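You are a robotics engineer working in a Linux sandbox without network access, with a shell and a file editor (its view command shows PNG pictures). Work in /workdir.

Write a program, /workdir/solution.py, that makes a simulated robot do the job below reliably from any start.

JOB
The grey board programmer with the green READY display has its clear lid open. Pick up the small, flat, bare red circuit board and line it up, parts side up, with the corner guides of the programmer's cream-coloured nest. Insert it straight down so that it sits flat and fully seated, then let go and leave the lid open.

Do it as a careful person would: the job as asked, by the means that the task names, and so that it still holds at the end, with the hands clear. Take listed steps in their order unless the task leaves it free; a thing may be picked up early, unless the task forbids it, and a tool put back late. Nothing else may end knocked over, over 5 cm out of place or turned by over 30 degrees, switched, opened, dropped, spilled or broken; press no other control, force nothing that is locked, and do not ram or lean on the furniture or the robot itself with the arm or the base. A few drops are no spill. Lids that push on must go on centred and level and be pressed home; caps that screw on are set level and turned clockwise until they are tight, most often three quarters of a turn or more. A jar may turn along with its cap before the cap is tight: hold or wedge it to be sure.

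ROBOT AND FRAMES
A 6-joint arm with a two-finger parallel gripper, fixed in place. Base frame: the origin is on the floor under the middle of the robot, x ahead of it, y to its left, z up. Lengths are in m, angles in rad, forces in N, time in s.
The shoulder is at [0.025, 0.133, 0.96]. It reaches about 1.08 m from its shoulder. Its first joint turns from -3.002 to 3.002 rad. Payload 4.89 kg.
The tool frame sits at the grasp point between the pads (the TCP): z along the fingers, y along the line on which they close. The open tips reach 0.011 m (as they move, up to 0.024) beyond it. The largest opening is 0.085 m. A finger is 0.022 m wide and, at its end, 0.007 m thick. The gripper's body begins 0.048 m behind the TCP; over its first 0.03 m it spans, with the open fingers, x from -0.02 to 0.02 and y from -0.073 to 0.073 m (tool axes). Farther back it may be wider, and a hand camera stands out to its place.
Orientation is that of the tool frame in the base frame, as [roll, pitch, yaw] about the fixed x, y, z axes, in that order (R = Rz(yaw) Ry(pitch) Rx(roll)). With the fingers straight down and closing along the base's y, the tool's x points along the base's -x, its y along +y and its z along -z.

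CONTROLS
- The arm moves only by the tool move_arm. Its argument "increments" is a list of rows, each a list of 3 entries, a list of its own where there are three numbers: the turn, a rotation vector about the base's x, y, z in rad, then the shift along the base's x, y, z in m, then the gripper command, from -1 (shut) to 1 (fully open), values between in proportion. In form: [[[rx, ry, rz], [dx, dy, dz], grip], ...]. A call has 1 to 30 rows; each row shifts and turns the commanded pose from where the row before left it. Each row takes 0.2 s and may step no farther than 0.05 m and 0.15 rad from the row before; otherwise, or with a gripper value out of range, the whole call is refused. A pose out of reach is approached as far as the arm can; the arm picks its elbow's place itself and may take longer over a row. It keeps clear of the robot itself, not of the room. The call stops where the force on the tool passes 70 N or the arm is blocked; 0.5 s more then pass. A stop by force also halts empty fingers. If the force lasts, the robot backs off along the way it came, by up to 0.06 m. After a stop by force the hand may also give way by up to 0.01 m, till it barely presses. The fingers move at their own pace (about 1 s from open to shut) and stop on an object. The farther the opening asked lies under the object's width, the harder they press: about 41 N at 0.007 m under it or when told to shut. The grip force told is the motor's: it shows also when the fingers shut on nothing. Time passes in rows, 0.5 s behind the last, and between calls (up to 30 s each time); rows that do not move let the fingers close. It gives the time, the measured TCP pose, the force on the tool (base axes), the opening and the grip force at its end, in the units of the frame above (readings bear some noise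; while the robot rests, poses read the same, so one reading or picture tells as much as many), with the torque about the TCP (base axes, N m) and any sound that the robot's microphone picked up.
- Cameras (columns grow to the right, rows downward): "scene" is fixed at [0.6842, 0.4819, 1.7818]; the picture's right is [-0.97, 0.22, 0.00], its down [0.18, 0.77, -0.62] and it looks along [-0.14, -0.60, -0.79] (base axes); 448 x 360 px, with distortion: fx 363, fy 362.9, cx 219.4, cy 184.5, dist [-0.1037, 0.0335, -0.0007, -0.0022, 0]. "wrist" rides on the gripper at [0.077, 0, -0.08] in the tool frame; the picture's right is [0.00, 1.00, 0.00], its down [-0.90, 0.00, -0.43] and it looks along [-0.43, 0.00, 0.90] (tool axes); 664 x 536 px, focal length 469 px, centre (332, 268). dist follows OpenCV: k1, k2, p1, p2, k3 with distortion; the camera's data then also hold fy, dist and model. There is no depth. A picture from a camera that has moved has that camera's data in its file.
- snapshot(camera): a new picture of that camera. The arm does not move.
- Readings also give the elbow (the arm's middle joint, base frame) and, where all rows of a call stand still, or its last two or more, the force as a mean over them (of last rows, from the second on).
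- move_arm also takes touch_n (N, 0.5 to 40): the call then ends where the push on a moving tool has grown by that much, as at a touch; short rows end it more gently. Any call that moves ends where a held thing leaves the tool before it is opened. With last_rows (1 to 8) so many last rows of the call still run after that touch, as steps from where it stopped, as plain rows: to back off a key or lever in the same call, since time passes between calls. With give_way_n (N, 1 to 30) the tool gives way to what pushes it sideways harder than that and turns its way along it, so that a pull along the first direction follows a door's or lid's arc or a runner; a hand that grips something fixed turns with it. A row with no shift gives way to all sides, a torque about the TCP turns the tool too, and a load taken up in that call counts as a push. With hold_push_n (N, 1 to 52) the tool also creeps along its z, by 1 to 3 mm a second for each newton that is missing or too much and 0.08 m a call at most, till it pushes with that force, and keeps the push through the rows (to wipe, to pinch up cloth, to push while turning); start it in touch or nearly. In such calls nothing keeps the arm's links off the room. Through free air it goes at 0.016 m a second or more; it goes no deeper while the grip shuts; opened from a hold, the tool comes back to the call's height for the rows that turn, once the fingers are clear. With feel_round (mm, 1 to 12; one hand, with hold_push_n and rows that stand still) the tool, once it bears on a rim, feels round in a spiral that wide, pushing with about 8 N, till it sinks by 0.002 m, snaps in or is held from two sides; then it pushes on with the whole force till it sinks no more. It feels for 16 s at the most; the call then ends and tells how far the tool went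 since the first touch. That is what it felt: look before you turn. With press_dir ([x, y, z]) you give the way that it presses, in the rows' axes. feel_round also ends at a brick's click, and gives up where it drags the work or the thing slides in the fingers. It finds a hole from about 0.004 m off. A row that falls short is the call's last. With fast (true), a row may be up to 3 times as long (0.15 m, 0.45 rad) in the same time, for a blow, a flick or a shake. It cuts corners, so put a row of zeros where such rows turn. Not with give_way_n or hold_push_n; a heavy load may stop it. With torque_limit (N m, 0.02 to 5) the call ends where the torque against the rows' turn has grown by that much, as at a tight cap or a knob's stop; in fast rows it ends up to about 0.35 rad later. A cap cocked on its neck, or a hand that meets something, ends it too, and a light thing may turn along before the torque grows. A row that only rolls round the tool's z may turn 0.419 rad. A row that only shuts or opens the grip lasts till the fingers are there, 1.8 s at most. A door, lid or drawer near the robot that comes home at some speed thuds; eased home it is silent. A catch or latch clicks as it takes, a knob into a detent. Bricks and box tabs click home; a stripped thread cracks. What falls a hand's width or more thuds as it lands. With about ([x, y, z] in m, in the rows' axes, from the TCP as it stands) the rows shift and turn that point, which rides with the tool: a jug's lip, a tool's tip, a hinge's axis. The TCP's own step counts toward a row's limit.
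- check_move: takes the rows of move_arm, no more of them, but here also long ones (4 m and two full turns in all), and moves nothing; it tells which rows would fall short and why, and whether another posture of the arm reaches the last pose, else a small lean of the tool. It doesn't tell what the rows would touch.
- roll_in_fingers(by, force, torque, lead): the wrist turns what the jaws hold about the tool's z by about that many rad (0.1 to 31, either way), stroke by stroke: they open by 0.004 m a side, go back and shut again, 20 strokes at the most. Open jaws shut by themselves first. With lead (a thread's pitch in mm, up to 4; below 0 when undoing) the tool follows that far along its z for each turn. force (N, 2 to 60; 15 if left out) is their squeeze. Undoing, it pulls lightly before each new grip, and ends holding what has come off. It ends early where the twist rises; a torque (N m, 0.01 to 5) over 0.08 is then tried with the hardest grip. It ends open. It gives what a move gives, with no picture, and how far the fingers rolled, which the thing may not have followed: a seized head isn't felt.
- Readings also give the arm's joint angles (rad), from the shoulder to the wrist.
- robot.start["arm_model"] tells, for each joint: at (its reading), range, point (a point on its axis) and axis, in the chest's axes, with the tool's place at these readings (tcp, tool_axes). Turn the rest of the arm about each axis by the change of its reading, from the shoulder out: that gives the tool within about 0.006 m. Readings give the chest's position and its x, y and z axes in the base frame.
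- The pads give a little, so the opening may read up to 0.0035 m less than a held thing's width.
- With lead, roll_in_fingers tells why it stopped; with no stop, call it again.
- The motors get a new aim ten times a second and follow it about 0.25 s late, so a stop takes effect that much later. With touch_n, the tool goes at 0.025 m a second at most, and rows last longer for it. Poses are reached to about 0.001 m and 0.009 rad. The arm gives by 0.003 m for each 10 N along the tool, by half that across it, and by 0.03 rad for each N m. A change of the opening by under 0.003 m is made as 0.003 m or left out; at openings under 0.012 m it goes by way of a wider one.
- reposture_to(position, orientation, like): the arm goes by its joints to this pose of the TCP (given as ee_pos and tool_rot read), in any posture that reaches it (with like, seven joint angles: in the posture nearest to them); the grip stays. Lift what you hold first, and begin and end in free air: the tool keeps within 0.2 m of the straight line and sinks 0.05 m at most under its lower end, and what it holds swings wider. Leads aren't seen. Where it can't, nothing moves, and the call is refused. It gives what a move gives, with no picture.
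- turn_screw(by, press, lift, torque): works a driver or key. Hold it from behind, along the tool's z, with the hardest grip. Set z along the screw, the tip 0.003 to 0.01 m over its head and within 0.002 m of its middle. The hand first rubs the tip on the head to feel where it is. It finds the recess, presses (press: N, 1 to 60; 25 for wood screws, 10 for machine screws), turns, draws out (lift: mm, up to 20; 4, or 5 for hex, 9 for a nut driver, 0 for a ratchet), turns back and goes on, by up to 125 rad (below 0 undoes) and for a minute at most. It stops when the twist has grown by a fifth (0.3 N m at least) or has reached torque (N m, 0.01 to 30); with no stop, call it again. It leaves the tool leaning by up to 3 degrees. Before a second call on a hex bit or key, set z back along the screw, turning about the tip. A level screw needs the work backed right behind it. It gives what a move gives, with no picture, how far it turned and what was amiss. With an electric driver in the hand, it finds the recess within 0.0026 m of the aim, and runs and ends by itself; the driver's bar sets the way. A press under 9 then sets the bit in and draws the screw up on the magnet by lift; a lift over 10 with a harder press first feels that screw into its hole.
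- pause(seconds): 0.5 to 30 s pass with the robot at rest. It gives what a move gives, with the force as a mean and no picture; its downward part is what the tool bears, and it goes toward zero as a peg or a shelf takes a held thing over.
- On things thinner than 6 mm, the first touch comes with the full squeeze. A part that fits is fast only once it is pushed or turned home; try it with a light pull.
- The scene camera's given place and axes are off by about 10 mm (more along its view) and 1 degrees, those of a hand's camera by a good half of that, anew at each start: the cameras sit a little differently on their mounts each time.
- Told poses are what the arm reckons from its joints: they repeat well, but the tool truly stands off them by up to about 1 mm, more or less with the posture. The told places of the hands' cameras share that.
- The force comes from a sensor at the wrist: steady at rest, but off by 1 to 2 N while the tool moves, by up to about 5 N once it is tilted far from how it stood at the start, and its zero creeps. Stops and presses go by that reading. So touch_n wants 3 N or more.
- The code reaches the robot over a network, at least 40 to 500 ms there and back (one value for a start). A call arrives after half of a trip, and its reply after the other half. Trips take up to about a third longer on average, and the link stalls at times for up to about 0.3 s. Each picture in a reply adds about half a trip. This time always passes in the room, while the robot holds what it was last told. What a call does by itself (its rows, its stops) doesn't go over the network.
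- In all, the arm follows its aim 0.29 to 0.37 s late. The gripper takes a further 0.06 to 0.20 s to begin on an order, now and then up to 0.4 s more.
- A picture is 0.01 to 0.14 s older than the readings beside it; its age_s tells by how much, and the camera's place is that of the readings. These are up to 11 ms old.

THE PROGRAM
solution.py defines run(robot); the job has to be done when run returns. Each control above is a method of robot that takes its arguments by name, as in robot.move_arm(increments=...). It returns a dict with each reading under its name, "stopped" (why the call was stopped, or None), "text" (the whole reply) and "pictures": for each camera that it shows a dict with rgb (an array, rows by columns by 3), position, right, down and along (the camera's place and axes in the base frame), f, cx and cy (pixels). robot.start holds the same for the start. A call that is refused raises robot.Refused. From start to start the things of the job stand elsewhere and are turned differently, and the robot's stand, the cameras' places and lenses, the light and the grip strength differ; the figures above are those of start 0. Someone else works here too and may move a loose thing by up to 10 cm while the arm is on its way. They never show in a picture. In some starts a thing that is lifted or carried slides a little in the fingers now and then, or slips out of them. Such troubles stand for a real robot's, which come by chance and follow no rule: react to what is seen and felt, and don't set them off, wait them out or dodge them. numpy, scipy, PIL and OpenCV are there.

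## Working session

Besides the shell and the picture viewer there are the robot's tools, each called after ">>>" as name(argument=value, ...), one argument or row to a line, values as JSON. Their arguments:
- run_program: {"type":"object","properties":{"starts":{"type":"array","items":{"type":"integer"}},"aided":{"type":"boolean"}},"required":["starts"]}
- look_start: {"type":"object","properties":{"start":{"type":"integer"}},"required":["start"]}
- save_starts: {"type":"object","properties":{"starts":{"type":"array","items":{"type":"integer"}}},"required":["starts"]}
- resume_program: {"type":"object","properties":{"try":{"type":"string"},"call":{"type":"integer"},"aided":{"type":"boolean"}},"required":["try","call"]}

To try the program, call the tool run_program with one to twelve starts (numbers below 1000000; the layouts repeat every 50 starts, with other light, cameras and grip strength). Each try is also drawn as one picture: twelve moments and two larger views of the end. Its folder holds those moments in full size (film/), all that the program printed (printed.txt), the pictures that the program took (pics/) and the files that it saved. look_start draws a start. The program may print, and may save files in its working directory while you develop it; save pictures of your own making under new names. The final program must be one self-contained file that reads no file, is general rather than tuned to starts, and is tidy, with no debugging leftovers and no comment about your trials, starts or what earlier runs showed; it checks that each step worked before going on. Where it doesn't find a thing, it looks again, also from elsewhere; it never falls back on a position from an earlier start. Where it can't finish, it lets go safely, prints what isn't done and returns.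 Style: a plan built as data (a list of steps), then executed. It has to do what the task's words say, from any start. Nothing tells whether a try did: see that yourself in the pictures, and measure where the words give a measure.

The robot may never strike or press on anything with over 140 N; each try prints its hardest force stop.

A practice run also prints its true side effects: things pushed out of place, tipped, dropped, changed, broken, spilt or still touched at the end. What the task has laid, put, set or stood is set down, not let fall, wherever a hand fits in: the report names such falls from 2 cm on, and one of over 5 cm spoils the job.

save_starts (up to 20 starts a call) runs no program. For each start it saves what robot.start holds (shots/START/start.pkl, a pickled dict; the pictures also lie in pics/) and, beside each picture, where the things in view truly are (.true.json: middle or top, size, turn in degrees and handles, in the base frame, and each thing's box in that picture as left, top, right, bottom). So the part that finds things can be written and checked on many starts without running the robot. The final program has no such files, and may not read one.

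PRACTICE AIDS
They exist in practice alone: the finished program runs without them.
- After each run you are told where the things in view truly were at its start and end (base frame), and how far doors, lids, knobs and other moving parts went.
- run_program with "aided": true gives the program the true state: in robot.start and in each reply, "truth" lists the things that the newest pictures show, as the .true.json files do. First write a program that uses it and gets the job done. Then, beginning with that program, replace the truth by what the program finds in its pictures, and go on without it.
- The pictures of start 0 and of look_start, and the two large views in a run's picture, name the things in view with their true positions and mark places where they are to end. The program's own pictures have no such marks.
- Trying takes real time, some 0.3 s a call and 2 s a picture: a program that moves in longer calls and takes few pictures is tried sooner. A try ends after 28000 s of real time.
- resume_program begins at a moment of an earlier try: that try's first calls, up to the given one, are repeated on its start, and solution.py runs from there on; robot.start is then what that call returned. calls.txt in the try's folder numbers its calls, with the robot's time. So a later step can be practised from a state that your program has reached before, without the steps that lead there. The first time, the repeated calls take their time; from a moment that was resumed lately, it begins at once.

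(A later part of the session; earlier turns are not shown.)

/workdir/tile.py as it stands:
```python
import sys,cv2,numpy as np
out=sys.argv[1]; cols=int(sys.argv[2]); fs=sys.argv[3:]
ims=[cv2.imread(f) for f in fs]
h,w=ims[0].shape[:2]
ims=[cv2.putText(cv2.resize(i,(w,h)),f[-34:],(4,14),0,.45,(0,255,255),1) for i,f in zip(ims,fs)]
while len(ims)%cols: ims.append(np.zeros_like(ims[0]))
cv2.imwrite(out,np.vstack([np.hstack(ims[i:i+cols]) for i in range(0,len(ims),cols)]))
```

View /tmp/a.png

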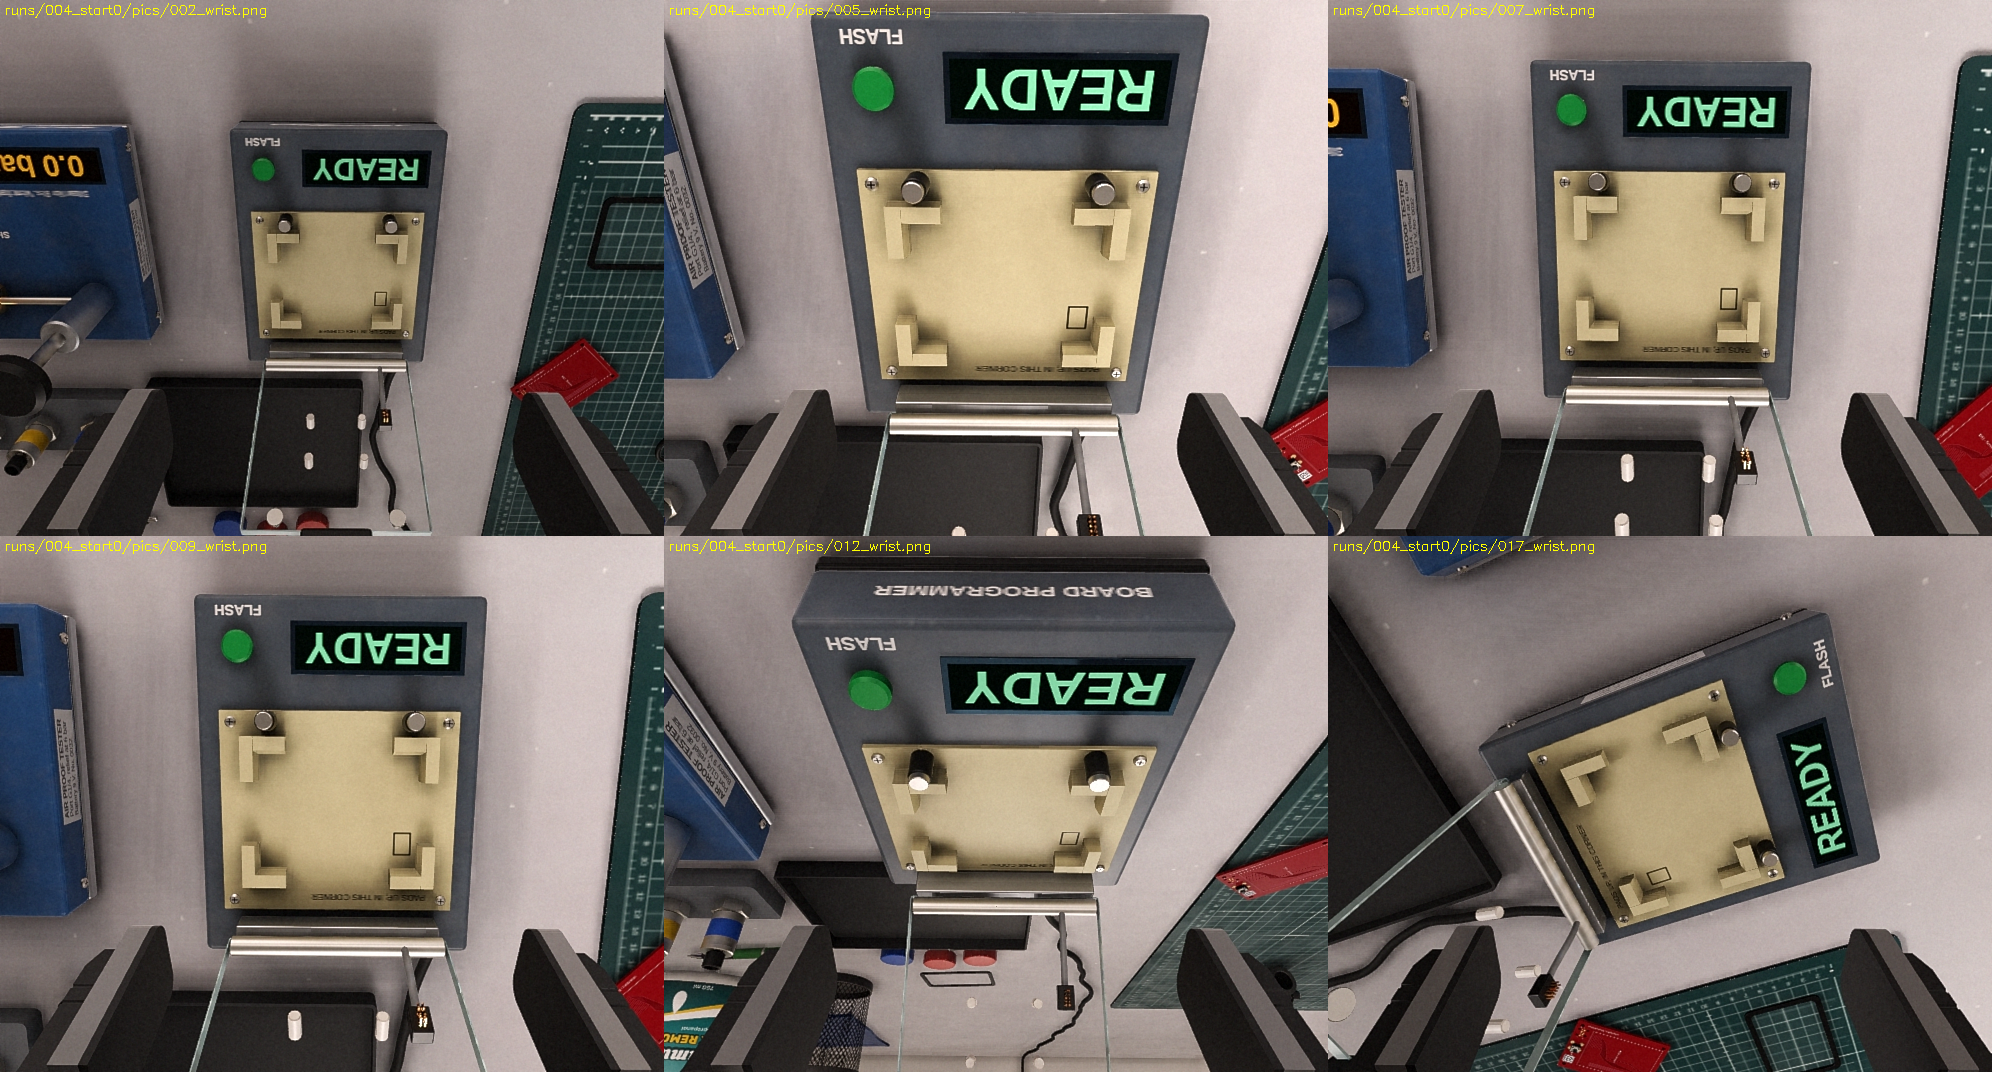

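View /tmp/b.png

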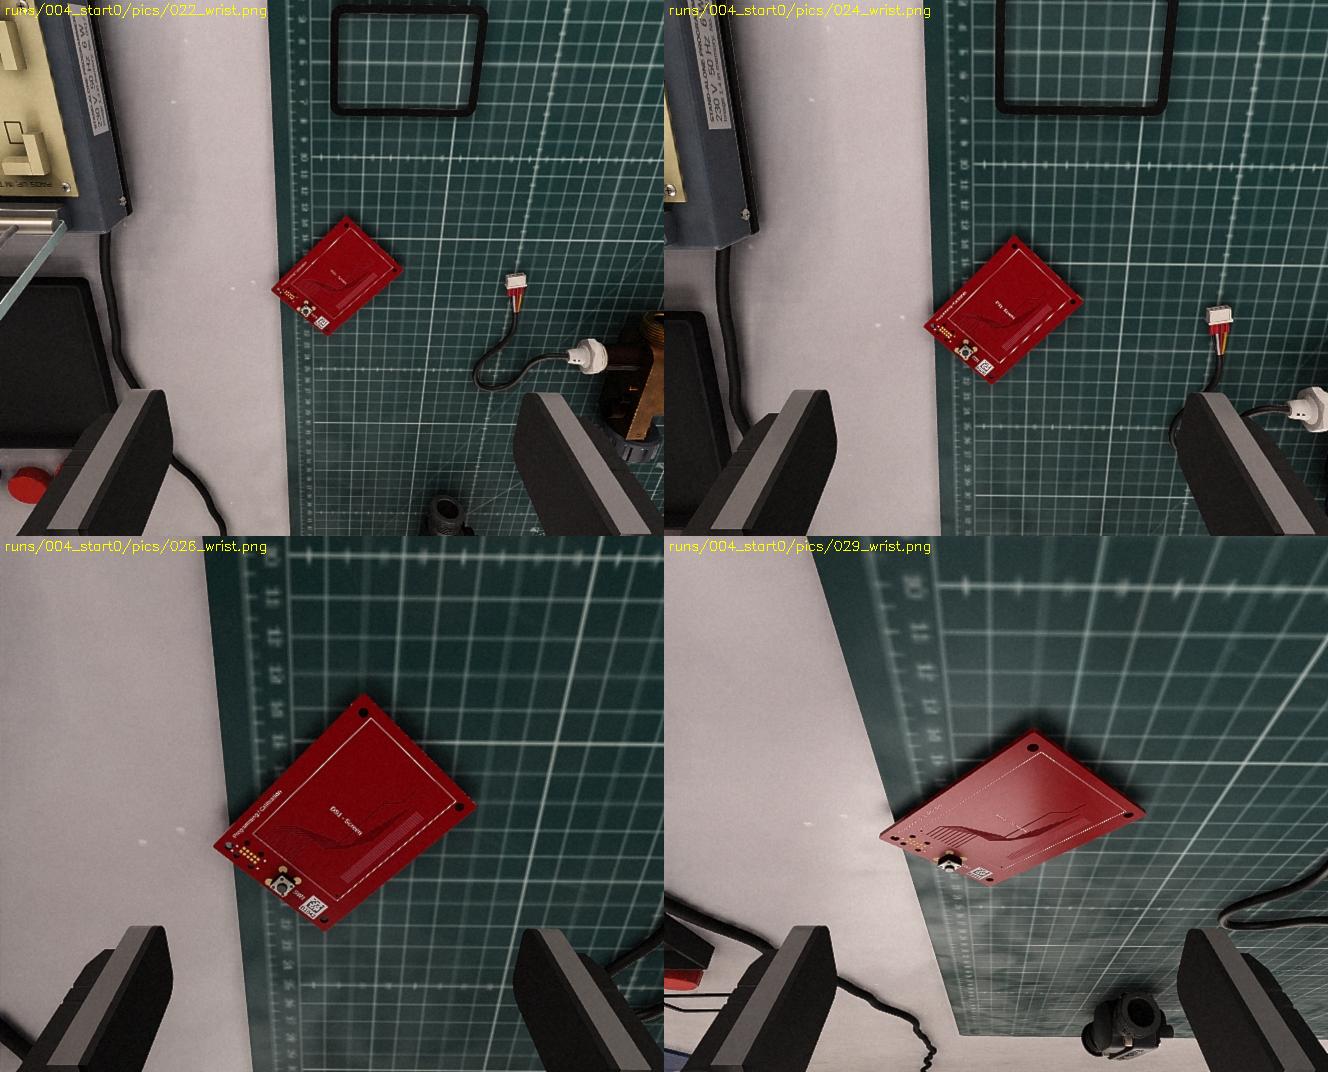

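```bash
cd /workdir; python3 -c "
import cv2,numpy as np
P='runs/004_start0/pics/'
a=cv2.imread(P+'005_wrist.png')[150:440,170:510]
cv2.imwrite('/tmp/a.png',cv2.resize(a,None,fx=4,fy=4,interpolation=cv2.INTER_CUBIC))
a=cv2.imread(P+'026_wrist.png')[140:410,200:490]
b=cv2.imread(P+'029_wrist.png')[140:410,200:490]
cv2.imwrite('/tmp/b.png',cv2.resize(np.hstack([a,b]),None,fx=3,fy=3,interpolation=cv2.INTER_CUBIC))
"
```

```text
(no output)
```

View /tmp/a.png

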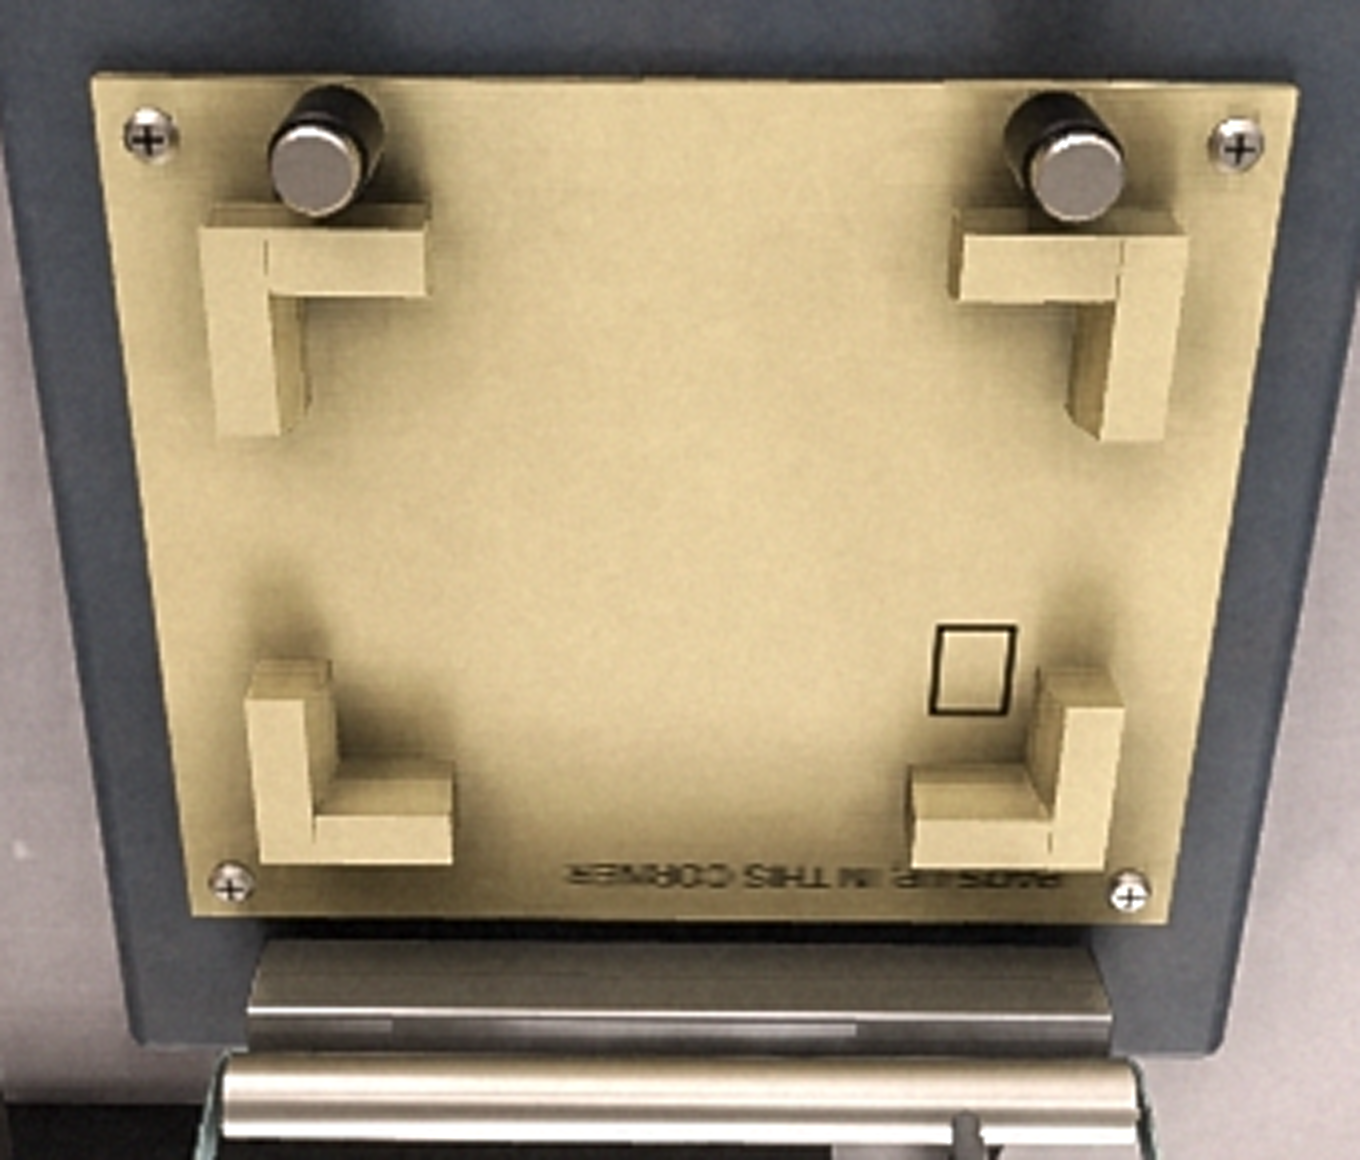

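View /tmp/b.png

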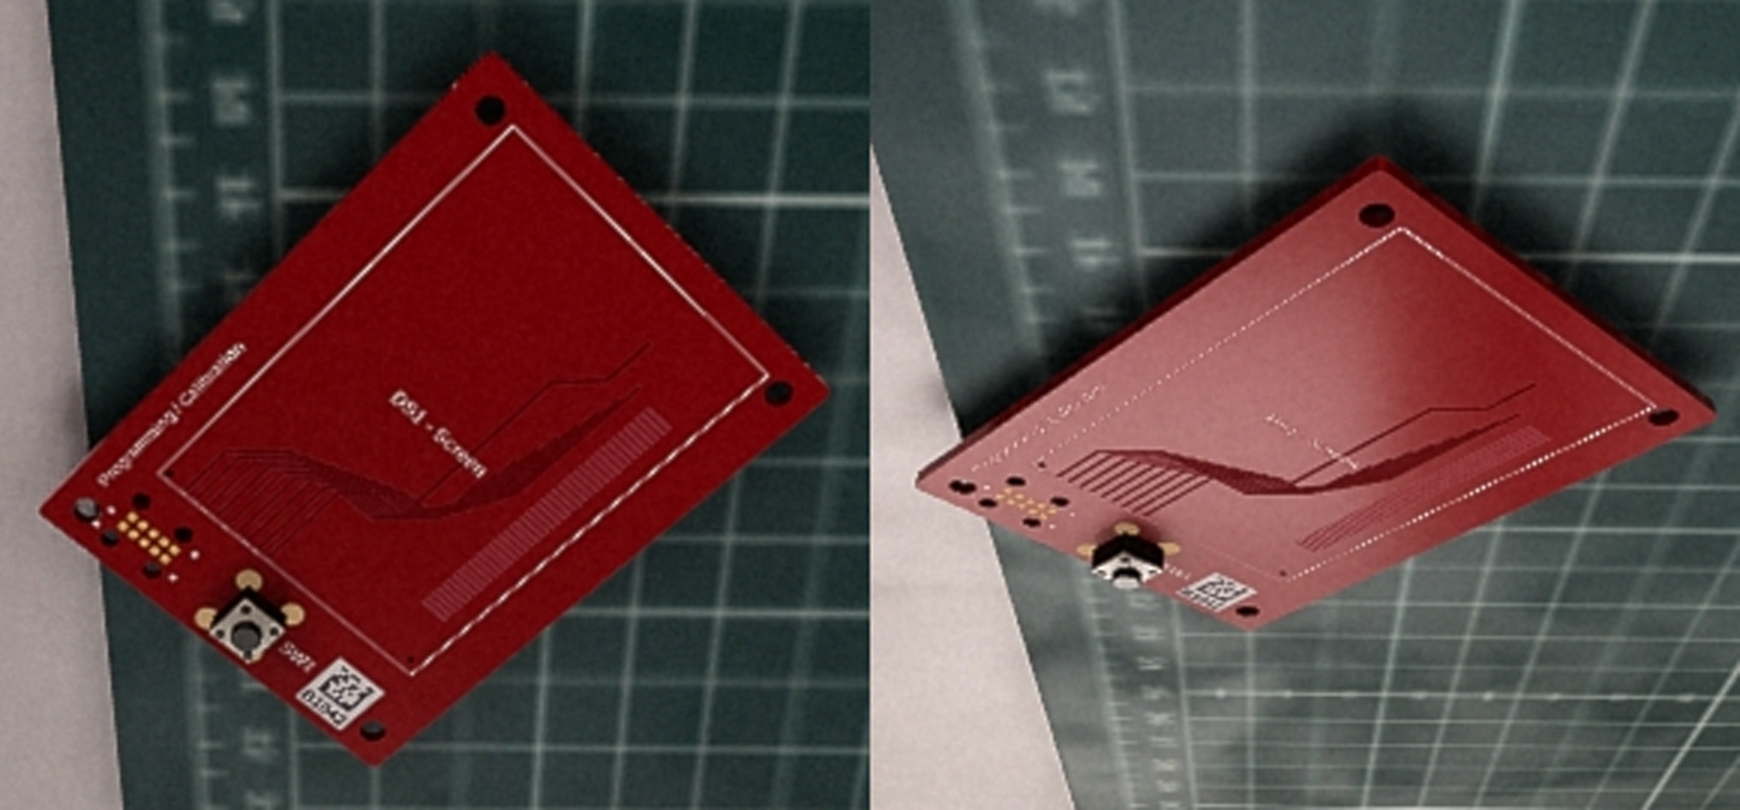

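```bash
cd /workdir; cat > zoom.py <<'E'
import sys,cv2,numpy as np
f,x0,y0,x1,y1,k,out=sys.argv[1],*map(int,sys.argv[2:7]),sys.argv[7]
a=cv2.imread(f)[y0:y1,x0:x1]
a=cv2.resize(a,None,fx=k,fy=k,interpolation=cv2.INTER_CUBIC)
cv2.imwrite(out,a)
E
P=runs/004_start0/pics; python3 zoom.py $P/017_wrist.png 160 110 500 440 4 /tmp/a.png;  python3 zoom.py $P/012_wrist.png 180 190 520 400 4 /tmp/b.png; cat $P/005_wrist.json; echo; cat $P/017_wrist.json
```

```text
{"position": [0.719, -0.2006, 1.1028], "right": [-0.0002, 1.0, 0.0005], "down": [0.9014, -0.0001, 0.4329], "along": [0.4329, 0.0006, -0.9014], "f": 469.3, "cx": 332.0, "cy": 268.0, "age_s": 0.077}
{"position": [0.7627, -0.2882, 1.1398], "right": [-0.9317, 0.363, 0.0024], "down": [0.329, 0.8416, 0.4283], "along": [0.1534, 0.3999, -0.9036], "f": 469.3, "cx": 332.0, "cy": 268.0, "age_s": 0.101}
```

View /tmp/a.png

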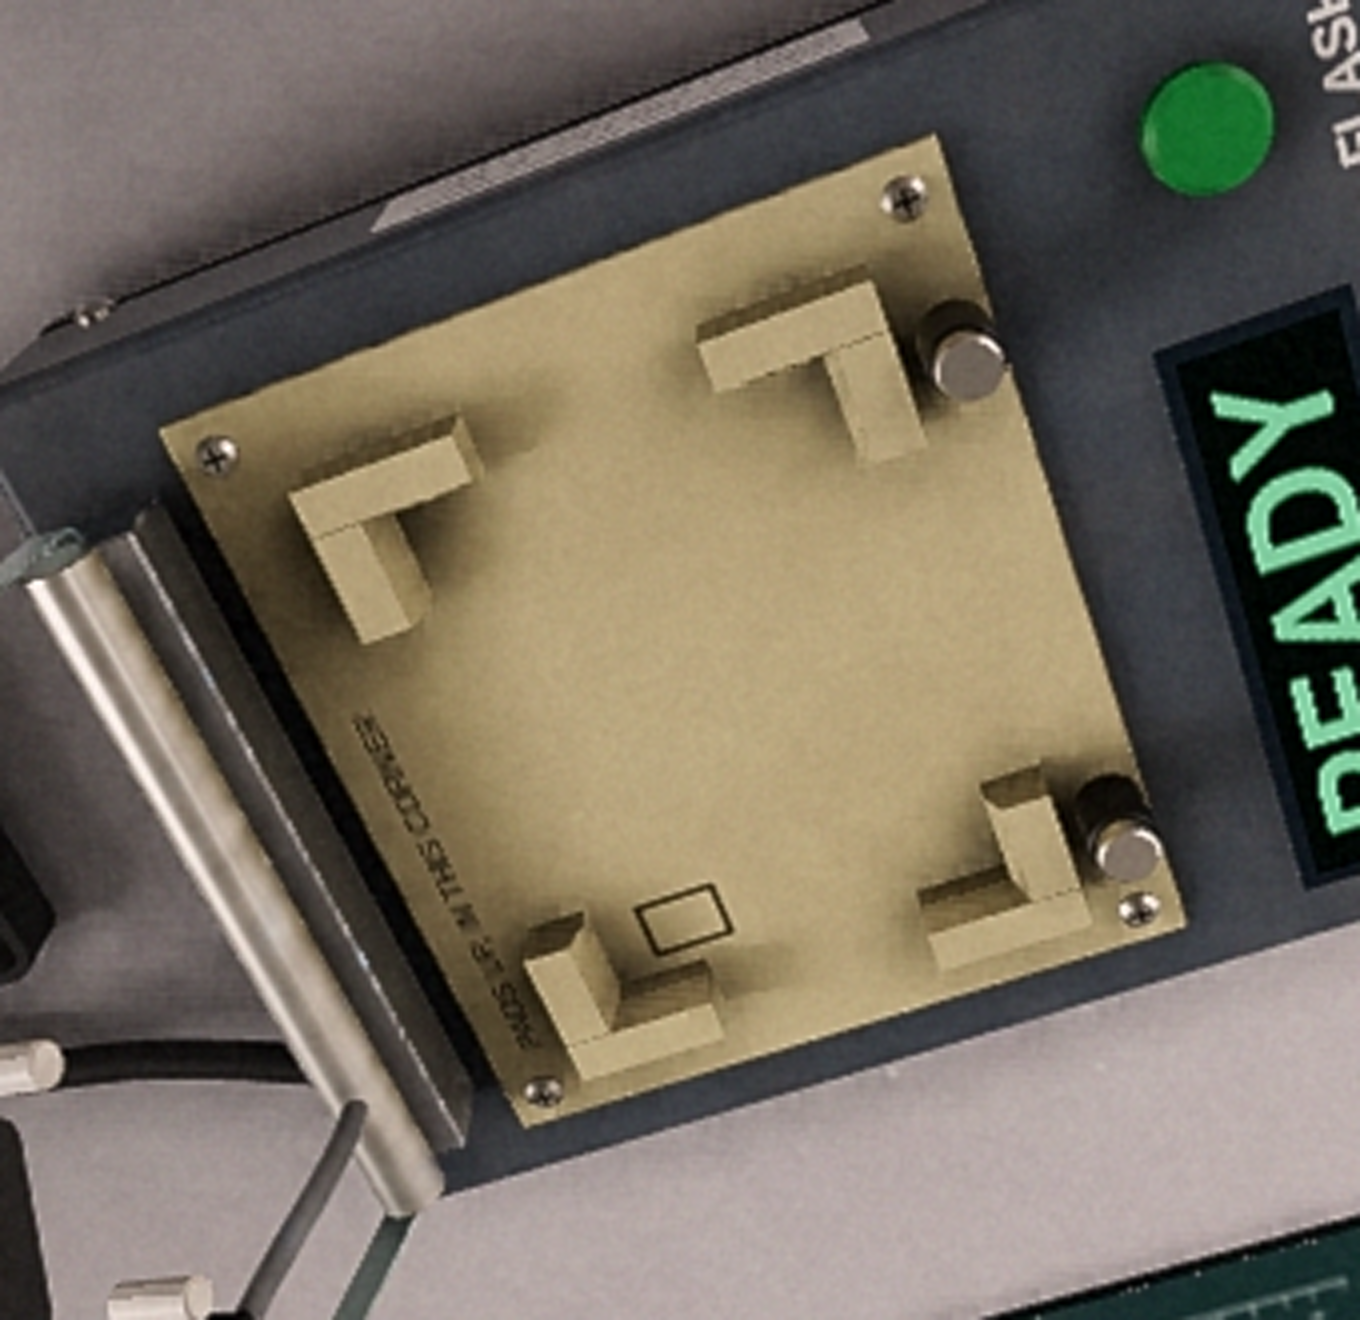

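View /tmp/b.png

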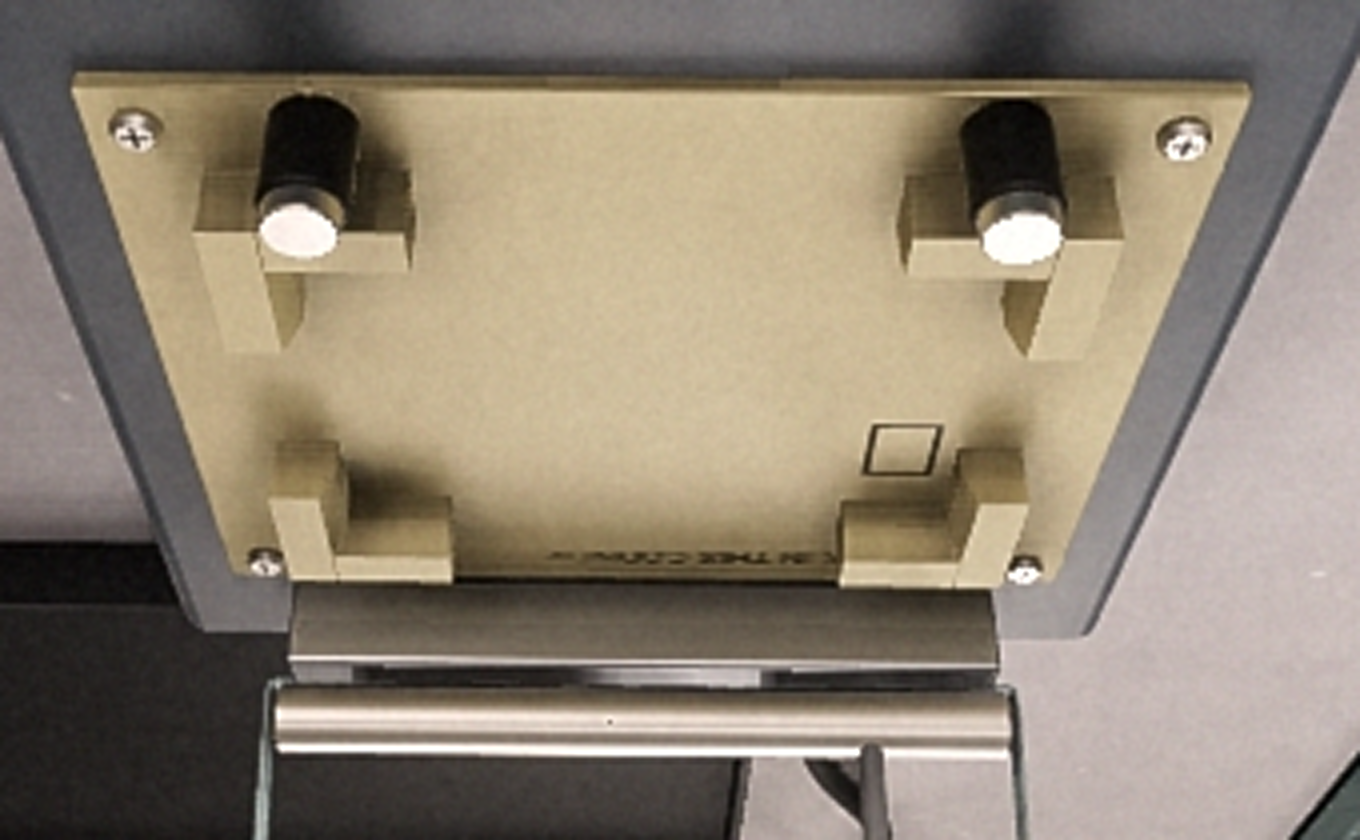

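```bash
cd /workdir; cat > bundle0.py <<'E'
import json,numpy as np
from scipy.optimize import least_squares
from scipy.spatial.transform import Rotation as Rot
P='runs/004_start0/pics/'
names='pFL pFR pBL pBR sFL sFR sBL sBR FLo FLxo FLxi FLyo FLyi FRo FRxo FRxi FRyo FRyi BLo BLxo BLxi BLyo BLyi BRo BRxo BRxi BRyo BRyi gL gR'.split()
V={'005':((170,150),[(93,78),(1298,90),(193,915),(1167,923),(149,139),(1238,148),(230,886),(1129,894),(200,228),(218,436),(280,435),(425,230),(427,296),(1187,237),(1163,441),(1101,439),(962,235),(959,302),(261,862),(246,698),(303,699),(452,863),(451,816),(1103,868),(1124,707),(1067,706),(911,866),(913,818),(315,172),(1077,178)]),
'017':((160,110),[(935,135),(1186,925),(160,431),(524,1128),(905,200),(1138,911),(216,456),(543,1094),(872,281),(697,345),(717,393),(927,448),(868,465),(1091,924),(943,970),(929,933),(1050,795),(998,811),(290,496),(452,433),(472,481),(364,644),(412,627),(586,1079),(724,1036),(710,1001),(525,960),(568,946),(967,368),(1128,853)]),
'012':((180,190),[(73,87),(1251,97),(236,574),(1053,582),(133,134),(1185,143),(264,563),(1024,572),(194,232),(228,351),(281,351),(404,234),(410,271),(1123,239),(1081,359),(1028,358),(911,238),(907,276),(291,579),(270,497),(319,498),(454,582),(452,556),(1004,588),(1028,503),(980,502),(840,586),(843,560),(298,231),(1021,238)])}
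cams=[]
for k,(o,p) in V.items():
    j=json.load(open(P+k+'_wrist.json'))
    R=np.array([j['right'],j['down'],j['along']]).T
    cams.append((np.array(j['position']),R,np.array(p)/4+o))
c0=np.array([.797,-.2,.942])
def res(x):
    X=x[6:].reshape(-1,3)+c0; r=[]
    for p,R,uv in cams:
        q=(X-(p+R@x[:3]))@(R@Rot.from_rotvec(x[3:6]).as_matrix())
        r.append((q[:,:2]/q[:,2:]*469.3+[332,268]-uv).ravel())
    r.append(x[:3]/.005*.3); r.append(x[3:6]/.01*.3)
    return np.concatenate(r)
s=least_squares(res,np.zeros(6+3*len(names)))
print(s.x[:3]*1e3,np.degrees(s.x[3:6]),np.std(s.fun))
for n,X in zip(names,s.x[6:].reshape(-1,3)): print(n,np.round(X*1e3,1))
E
python3 bundle0.py
```

```text
[-3.68910203 -5.8568086  -1.45840848] [ 0.19155074  0.19794888 -0.99685913] 0.22664454927076136
pFL [-44.1 -52.3  -1.2]
pFR [-44.9  52.   -1.5]
pBL [ 46.  -51.3  -1.1]
pBR [45.4 52.9 -1.6]
sFL [-39.2 -47.6   0.1]
sFR [-39.9  47.3  -0.5]
sBL [ 41.1 -46.8  -0. ]
sBR [40.6 47.9 -0.4]
FLo [-33.3 -42.2   6.5]
FLxo [-13.9 -42.2   6.3]
FLxi [-14.2 -36.7   6.4]
FLyo [-33.4 -23.    6.4]
FLyi [-27.  -23.1   5.6]
FRo [-33.9  42.1   6. ]
FRxo [-14.9  42.4   6.1]
FRxi [-14.9  37.    6. ]
FRyo [-33.9  22.8   6.4]
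FRyi [-27.6  23.2   5.8]
BLo [ 33.  -41.7   6.5]
BLxo [ 13.9 -41.9   6.3]
BLxi [ 13.9 -36.3   6.4]
BLyo [ 33.  -22.5   6.4]
BLyi [ 27.3 -22.4   6.1]
BRo [32.1 42.9  6.3]
BRxo [13.5 42.6  5.8]
BRxi [13.4 37.2  5.8]
BRyo [32.4 23.5  6.3]
BRyi [26.8 23.4  6. ]
gL [-39.7 -31.4  11.1]
gR [-40.4  30.9  11.1]
```

```bash
cd /workdir; cat > solution.py <<'E'
import numpy as np, json
from scipy.spatial.transform import Rotation as Rot
def R_of(r): return Rot.from_euler('xyz', r['tool_rot']).as_matrix()
def down(yaw, pitch=0):
    return Rot.from_euler('z',yaw).as_matrix() @ np.diag([-1.,1,-1]) @ Rot.from_euler('y',pitch).as_matrix()
def G(w): return 2*w/.085-1
class A:
    def __init__(s,robot):
        s.robot=robot; s.r=robot.start; s.g=1
    def log(s,tag):
        r=s.r
        extra=[l for l in r['text'].split('\n') if l.split(':')[0] not in ('t','ee_pos','tool_rot','wrist_force','torque','width','grip_force','joint angles','elbow','chest position','chest axes') and 'joints allow' not in l]
        print(tag,r['t'],r['ee_pos'],r['tool_rot'],'F',r['wrist_force'],'w',r['width'],r['grip_force'],r['stopped'],extra)
    def go(s,p,R,tag='',step=.045,**k):
        p0=np.array(s.r['ee_pos']); R0=R_of(s.r)
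        d=np.array(p)-p0; w=Rot.from_matrix(R@R0.T).as_rotvec()
        n=int(max(1,np.ceil(np.linalg.norm(d)/step),np.ceil(np.linalg.norm(w)/.14)))
        s.r=s.robot.move_arm(increments=[[list(w/n),list(d/n),s.g]]*n,**k)
        s.log(tag)
    def rel(s,d,n=1,tag='',**k):
        s.r=s.robot.move_arm(increments=[[[0,0,0],list(np.array(d)/n),s.g]]*n,**k); s.log(tag)
    def snap(s):
        r=s.robot.snapshot(camera='wrist'); print([t for t in r['truth'] if t['name']=='circuit board'], list(r.keys()))
def run(robot):
    a=A(robot)
    T={t['name']:t for t in robot.start['truth']}
    n=np.array(T["programmer's nest"]['top']); b=np.array(T['circuit board']['centre'])
    by=np.radians(T['circuit board']['yaw']+90); by=(by+np.pi)%(2*np.pi)-np.pi
    R=down(by); a.g=G(.077)
    a.go([b[0]-.05,b[1],1.08],down(by/2)); a.go([b[0],b[1],.98],R); a.snap()
    a.go([b[0],b[1],.93],R,'pre'); a.go([b[0],b[1],.93],R,'pre2'); a.snap()
    a.rel([0,0,-.02],20,'touch',touch_n=3); a.snap()
    a.rel([0,0,0],3,'still')
    a.g=G(.064); a.rel([0,0,0],1,'close'); a.rel([0,0,0],3,'still'); a.snap()
    a.rel([0,0,.01],4,'lift'); a.snap()
    a.go([b[0],b[1],1.0],R,'up'); a.snap()
    R=down(np.radians(T["programmer's nest"]['yaw']+90))
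    a.go([n[0]-.02,n[1]+.17,1.0],R,'turn'); a.snap()
    a.go([n[0],n[1],1.0],R,'over'); a.snap()
    a.go([n[0],n[1],.975],R,'over2');a.go([n[0],n[1],.975],R,'over3'); a.snap()
    a.rel([0,0,-.025],25,'touch',touch_n=4); a.snap()
    a.rel([0,0,0],3,'still')
    a.rel([0,0,-.002],2,'push'); a.rel([0,0,0],3,'still'); a.snap()
    a.g=G(.076); a.rel([0,0,0],1,'open'); a.rel([0,0,0],3,'still'); a.snap()
    a.rel([0,0,.03],4,'up'); a.snap()
    a.rel([0,0,.05],4,'up'); a.snap()
E
```

```text
(no output)
```

>>> run_program(
  starts=[2],
  aided=true,
)

```text
start 2: the program ran to its end; ended at 45 s after 36 calls; force stops 0; side effects: none; picture: runs/005_start2/film.png
truly, at the start (base frame, m): circuit board middle [0.849, -0.104, 0.906], turned -63.0 degrees; programmer's nest top [0.797, -0.3, 0.942], turned -90.0 degrees; probe lead plug middle [0.82, 0.171, 0.905], turned 76.0 degrees
truly, at the end (base frame, m): circuit board middle [0.778, -0.196, 0.903], turned -91.0 degrees; programmer's nest top [0.797, -0.3, 0.942], turned -90.0 degrees; programmer lid middle [0.87, -0.3, 1.008], turned to 105.0 degrees (shut 0.0, open 105.0); board programmer middle [0.785, -0.3, 0.927], turned -90.0 degrees; flash button middle [0.727, -0.343, 0.943], slid to -0.0 (shut 0.0, open 0.002); hand pump plunger middle [0.816, -0.46, 1.022], slid to -0.0 (shut 0.0, open 0.035); board test button middle [0.779, -0.168, 0.908], slid to -0.0 (shut 0.0, open 0.0); air proof tester middle [0.78, -0.5, 0.942], turned -90.0 degrees; antistatic tray middle [0.98, -0.365, 0.906], turned -90.0 degrees; display lens middle [0.78, -0.08, 0.904], turned -90.0 degrees; steel pressure sensor middle [0.95, -0.495, 0.932], turned -90.0 degrees; sensor stand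 middle [0.95, -0.54, 0.907], turned -90.0 degrees; four-pin plug middle [0.917, 0.002, 0.905], turned 20.0 degrees; four-core sensor lead middle [0.968, 0.005, 0.908]; white pressure sensor middle [0.953, 0.051, 0.922], turned 0.0 degrees; machined brass turbine body middle [0.976, 0.082, 0.921], turned 0.0 degrees
truly, parts that move: programmer lid turns from 0 (shut) to 105 (open) degrees: 105 at the start, 105 to 105 on the way, 105 at the end; flash button slides from 0 (shut) to 2 (open) mm: -0 at the start, -0 to -0 on the way, -0 at the end; ribbed union nut turns from 0 (shut) to 360 (open) degrees: -0 at the start, -0 to -0 on the way, -0 at the end; hand pump plunger slides from 0 (shut) to 35 (open) mm: -0 at the start, -0 to -0 on the way, -0 at the end; board test button slides from 0 (shut) to 0 (open) mm: -0 at the start, -0 to -0 on the way, -0 at the end
] w 0.0636 0.1 None []
over3 27.3 [0.797, -0.2997, 0.9751] [3.14, 0.002, 3.141] F [0.4, -0.1, -0.1] w 0.0636 0.0 None []
[{'name': 'circuit board', 'centre': [0.778, -0.196, 0.903], 'size': [0.07, 0.051, 0.007], 'yaw': -91.0, 'tilt': 0, 'foot_top_z': [0.9, 0.907]}] ['stopped', 'text', 'taken', 'truth', 'pictures']
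touch 32.3 [0.7964, -0.3003, 0.9595] [3.14, 0.002, 3.141] F [-0.1, 0.5, 0.3] w 0.064 0.1 stopped in row 19: the force on the tool changed by as much as was asked; the commanded pose now lies on the row's line, as far along as the tool got ["stopped in row 19: the force on the tool changed by as much as was asked; the commanded pose now lies on the row's line, as far along as the tool got"]
[{'name': 'circuit board', 'centre': [0.778, -0.196, 0.903], 'size': [0.07, 0.051, 0.007], 'yaw': -91.0, 'tilt': 0, 'foot_top_z': [0.9, 0.907]}] ['stopped', 'text', 'taken', 'truth', 'pictures']
still 34.1 [0.7964, -0.3003, 0.9595] [3.14, 0.002, 3.141] F [-0.1, 0.2, 0.5] w 0.064 0.0 None ['mean force: [-0.15, 0.33, 0.31]']
push 35.4 [0.7964, -0.3002, 0.9594] [-3.14, 0.002, -3.142] F [-0.3, 0.6, 3.4] w 0.064 0.7 None []
still 36.8 [0.7964, -0.3002, 0.9594] [-3.14, 0.002, -3.142] F [-0.3, 0.6, 3.5] w 0.064 0.6 None ['mean force: [-0.39, 0.66, 3.49]']
[{'name': 'circuit board', 'centre': [0.778, -0.196, 0.903], 'size': [0.07, 0.051, 0.007], 'yaw': -91.0, 'tilt': 0, 'foot_top_z': [0.9, 0.907]}] ['stopped', 'text', 'taken', 'truth', 'pictures']
open 38.7 [0.7963, -0.3002, 0.9572] [-3.14, 0.002, -3.142] F [-0.1, -0.1, -0.2] w 0.076 0.1 None ['mean force: [-0.24, 0.07, 1.13]']
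still 40.1 [0.7963, -0.3002, 0.9573] [-3.14, 0.002, -3.142] F [0.0, 0.0, -0.2] w 0.076 0.0 None ['mean force: [-0.17, -0.13, -0.21]']
[{'name': 'circuit board', 'centre': [0.778, -0.196, 0.903], 'size': [0.07, 0.051, 0.007], 'yaw': -91.0, 'tilt': 0, 'foot_top_z': [0.9, 0.907]}] ['stopped', 'text', 'taken', 'truth', 'pictures']
up 42.2 [0.7965, -0.3, 0.9873] [-3.14, 0.002, -3.142] F [-0.2, -0.1, -0.3] w 0.076 0.0 None []
[{'name': 'circuit board', 'centre': [0.778, -0.196, 0.903], 'size': [0.07, 0.051, 0.007], 'yaw': -91.0, 'tilt': 0, 'foot_top_z': [0.9, 0.907]}] ['stopped', 'text', 'taken', 'truth', 'pictures']
up 44.3 [0.7968, -0.3, 1.0371] [-3.14, 0.002, -3.142] F [-0.2, 0.3, -0.8] w 0.076 0.0 None []
[{'name': 'circuit board', 'centre': [0.778, -0.196, 0.903], 'size': [0.07, 0.051, 0.007], 'yaw': -91.0, 'tilt': 0, 'foot_top_z': [0.9, 0.907]}] ['stopped', 'text', 'taken', 'truth', 'pictures']
```

```bash
cd /workdir; cut -c1-420 runs/005_start2/printed.txt | head -28; P=runs/005_start2/pics; ls $P/*wrist.png; python3 tile.py /tmp/a.png 3 $(ls $P/*wrist.png | sed -n 3,8p)
```

```text
 3.0 [0.799, -0.1051, 1.0795] [3.138, 0.0, -2.906] F [0.1, 0.2, -0.5] w 0.0772 0.1 None []
 4.6 [0.8497, -0.1033, 0.9805] [-3.14, 0.0, -2.669] F [-0.2, 0.3, -0.1] w 0.0772 0.0 None []
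[{'name': 'circuit board', 'centre': [0.849, -0.104, 0.906], 'size': [0.07, 0.051, 0.007], 'yaw': -63.0, 'tilt': 0, 'foot_top_z': [0.903, 0.91]}] ['stopped', 'text', 'taken', 'truth', 'pictures']
pre 6.2 [0.8483, -0.1038, 0.9309] [-3.14, 0.0, -2.669] F [0.3, 0.0, 0.5] w 0.0772 0.1 None []
pre2 7.2 [0.8484, -0.1039, 0.929] [-3.14, 0.001, -2.669] F [-0.3, -0.3, -0.3] w 0.0772 0.1 None []
[{'name': 'circuit board', 'centre': [0.849, -0.104, 0.906], 'size': [0.07, 0.051, 0.007], 'yaw': -63.0, 'tilt': 0, 'foot_top_z': [0.903, 0.91]}] ['stopped', 'text', 'taken', 'truth', 'pictures']
touch 11.5 [0.8485, -0.1037, 0.9164] [-3.14, 0.0, -2.669] F [0.0, -0.2, 0.3] w 0.0772 0.4 stopped in row 16: the force on the tool changed by as much as was asked; the commanded pose now lies on the row's line, as far along as the tool got ["stopped in row 16: the force on the tool changed by as much as was asked; the commanded pose now lies on the row's line, as far along as the tool got"]
[{'name': 'circuit board', 'centre': [0.849, -0.104, 0.906], 'size': [0.07, 0.051, 0.007], 'yaw': -63.0, 'tilt': 0, 'foot_top_z': [0.903, 0.91]}] ['stopped', 'text', 'taken', 'truth', 'pictures']
still 13.3 [0.8485, -0.1037, 0.9164] [-3.14, 0.0, -2.669] F [0.3, 0.2, 0.2] w 0.0772 0.0 None ['mean force: [0.05, -0.02, 0.13]']
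close 15.4 [0.8489, -0.1036, 0.919] [-3.14, 0.001, -2.676] F [-0.7, 0.6, 5.5] w 0.0696 22.3 None ['mean force: [-0.75, 0.63, 4.28]']
still 16.8 [0.8489, -0.1036, 0.919] [-3.14, 0.001, -2.676] F [-0.6, 0.5, 5.4] w 0.0696 22.0 None ['mean force: [-0.63, 0.41, 5.33]']
[{'name': 'circuit board', 'centre': [0.849, -0.104, 0.906], 'size': [0.07, 0.051, 0.007], 'yaw': -63.0, 'tilt': 0, 'foot_top_z': [0.903, 0.91]}] ['stopped', 'text', 'taken', 'truth', 'pictures']
lift 18.9 [0.8489, -0.1038, 0.9264] [-3.14, 0.002, -2.674] F [-0.3, 0.3, -0.5] w 0.0696 21.5 None []
[{'name': 'circuit board', 'centre': [0.849, -0.104, 0.914], 'size': [0.07, 0.051, 0.007], 'yaw': -63.0, 'tilt': 0, 'foot_top_z': [0.91, 0.917]}] ['stopped', 'text', 'taken', 'truth', 'pictures']
up 20.5 [0.8487, -0.1037, 0.9994] [3.138, -0.003, -2.667] F [0.0, 0.0, -0.6] w 0.0696 22.1 None []
[{'name': 'circuit board', 'centre': [0.849, -0.104, 0.987], 'size': [0.07, 0.051, 0.007], 'yaw': -63.0, 'tilt': 0, 'foot_top_z': [0.983, 0.991]}] ['stopped', 'text', 'taken', 'truth', 'pictures']
turn 22.6 [0.7778, -0.1307, 1.0005] [-3.14, 0.003, 3.138] F [-0.4, -0.3, 0.1] w 0.0696 21.6 None []
[{'name': 'circuit board', 'centre': [0.778, -0.131, 0.988], 'size': [0.07, 0.051, 0.007], 'yaw': -90.0, 'tilt': 0, 'foot_top_z': [0.984, 0.992]}] ['stopped', 'text', 'taken', 'truth', 'pictures']
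over 24.7 [0.7962, -0.2984, 1.0001] [3.138, 0.0, 3.141] F [0.0, 0.1, -0.4] w 0.0636 0.1 stopped in row 4: the held thing left the tool; the commanded pose is now the measured one ['heard: click', 'stopped in row 4: the held thing left the tool; the commanded pose is now the measured one']
[{'name': 'circuit board', 'centre': [0.778, -0.196, 0.903], 'size': [0.07, 0.051, 0.007], 'yaw': -91.0, 'tilt': 0, 'foot_top_z': [0.9, 0.907]}] ['stopped', 'text', 'taken', 'truth', 'pictures']
over2 26.2 [0.7973, -0.3, 0.9751] [3.14, 0.002, 3.141] F [0.0, 0.0, -0.4] w 0.0636 0.1 None []
over3 27.3 [0.797, -0.2997, 0.9751] [3.14, 0.002, 3.141] F [0.4, -0.1, -0.1] w 0.0636 0.0 None []
[{'name': 'circuit board', 'centre': [0.778, -0.196, 0.903], 'size': [0.07, 0.051, 0.007], 'yaw': -91.0, 'tilt': 0, 'foot_top_z': [0.9, 0.907]}] ['stopped', 'text', 'taken', 'truth', 'pictures']
touch 32.3 [0.7964, -0.3003, 0.9595] [3.14, 0.002, 3.141] F [-0.1, 0.5, 0.3] w 0.064 0.1 stopped in row 19: the force on the tool changed by as much as was asked; the commanded pose now lies on the row's line, as far along as the tool got ["stopped in row 19: the force on the tool changed by as much as was asked; the commanded pose now lies on the row's line, as far along as the tool got"]
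[{'name': 'circuit board', 'centre': [0.778, -0.196, 0.903], 'size': [0.07, 0.051, 0.007], 'yaw': -91.0, 'tilt': 0, 'foot_top_z': [0.9, 0.907]}] ['stopped', 'text', 'taken', 'truth', 'pictures']
still 34.1 [0.7964, -0.3003, 0.9595] [3.14, 0.002, 3.141] F [-0.1, 0.2, 0.5] w 0.064 0.0 None ['mean force: [-0.15, 0.33, 0.31]']
push 35.4 [0.7964, -0.3002, 0.9594] [-3.14, 0.002, -3.142] F [-0.3, 0.6, 3.4] w 0.064 0.7 None []
still 36.8 [0.7964, -0.3002, 0.9594] [-3.14, 0.002, -3.142] F [-0.3, 0.6, 3.5] w 0.064 0.6 None ['mean force: [-0.39, 0.66, 3.49]']
runs/005_start2/pics/000_wrist.png
runs/005_start2/pics/003_wrist.png
runs/005_start2/pics/007_wrist.png
runs/005_start2/pics/010_wrist.png
runs/005_start2/pics/015_wrist.png
runs/005_start2/pics/017_wrist.png
runs/005_start2/pics/019_wrist.png
runs/005_start2/pics/022_wrist.png
runs/005_start2/pics/024_wrist.png
runs/005_start2/pics/027_wrist.png
runs/005_start2/pics/030_wrist.png
runs/005_start2/pics/034_wrist.png
runs/005_start2/pics/038_wrist.png
runs/005_start2/pics/040_wrist.png
runs/005_start2/pics/043_wrist.png
```

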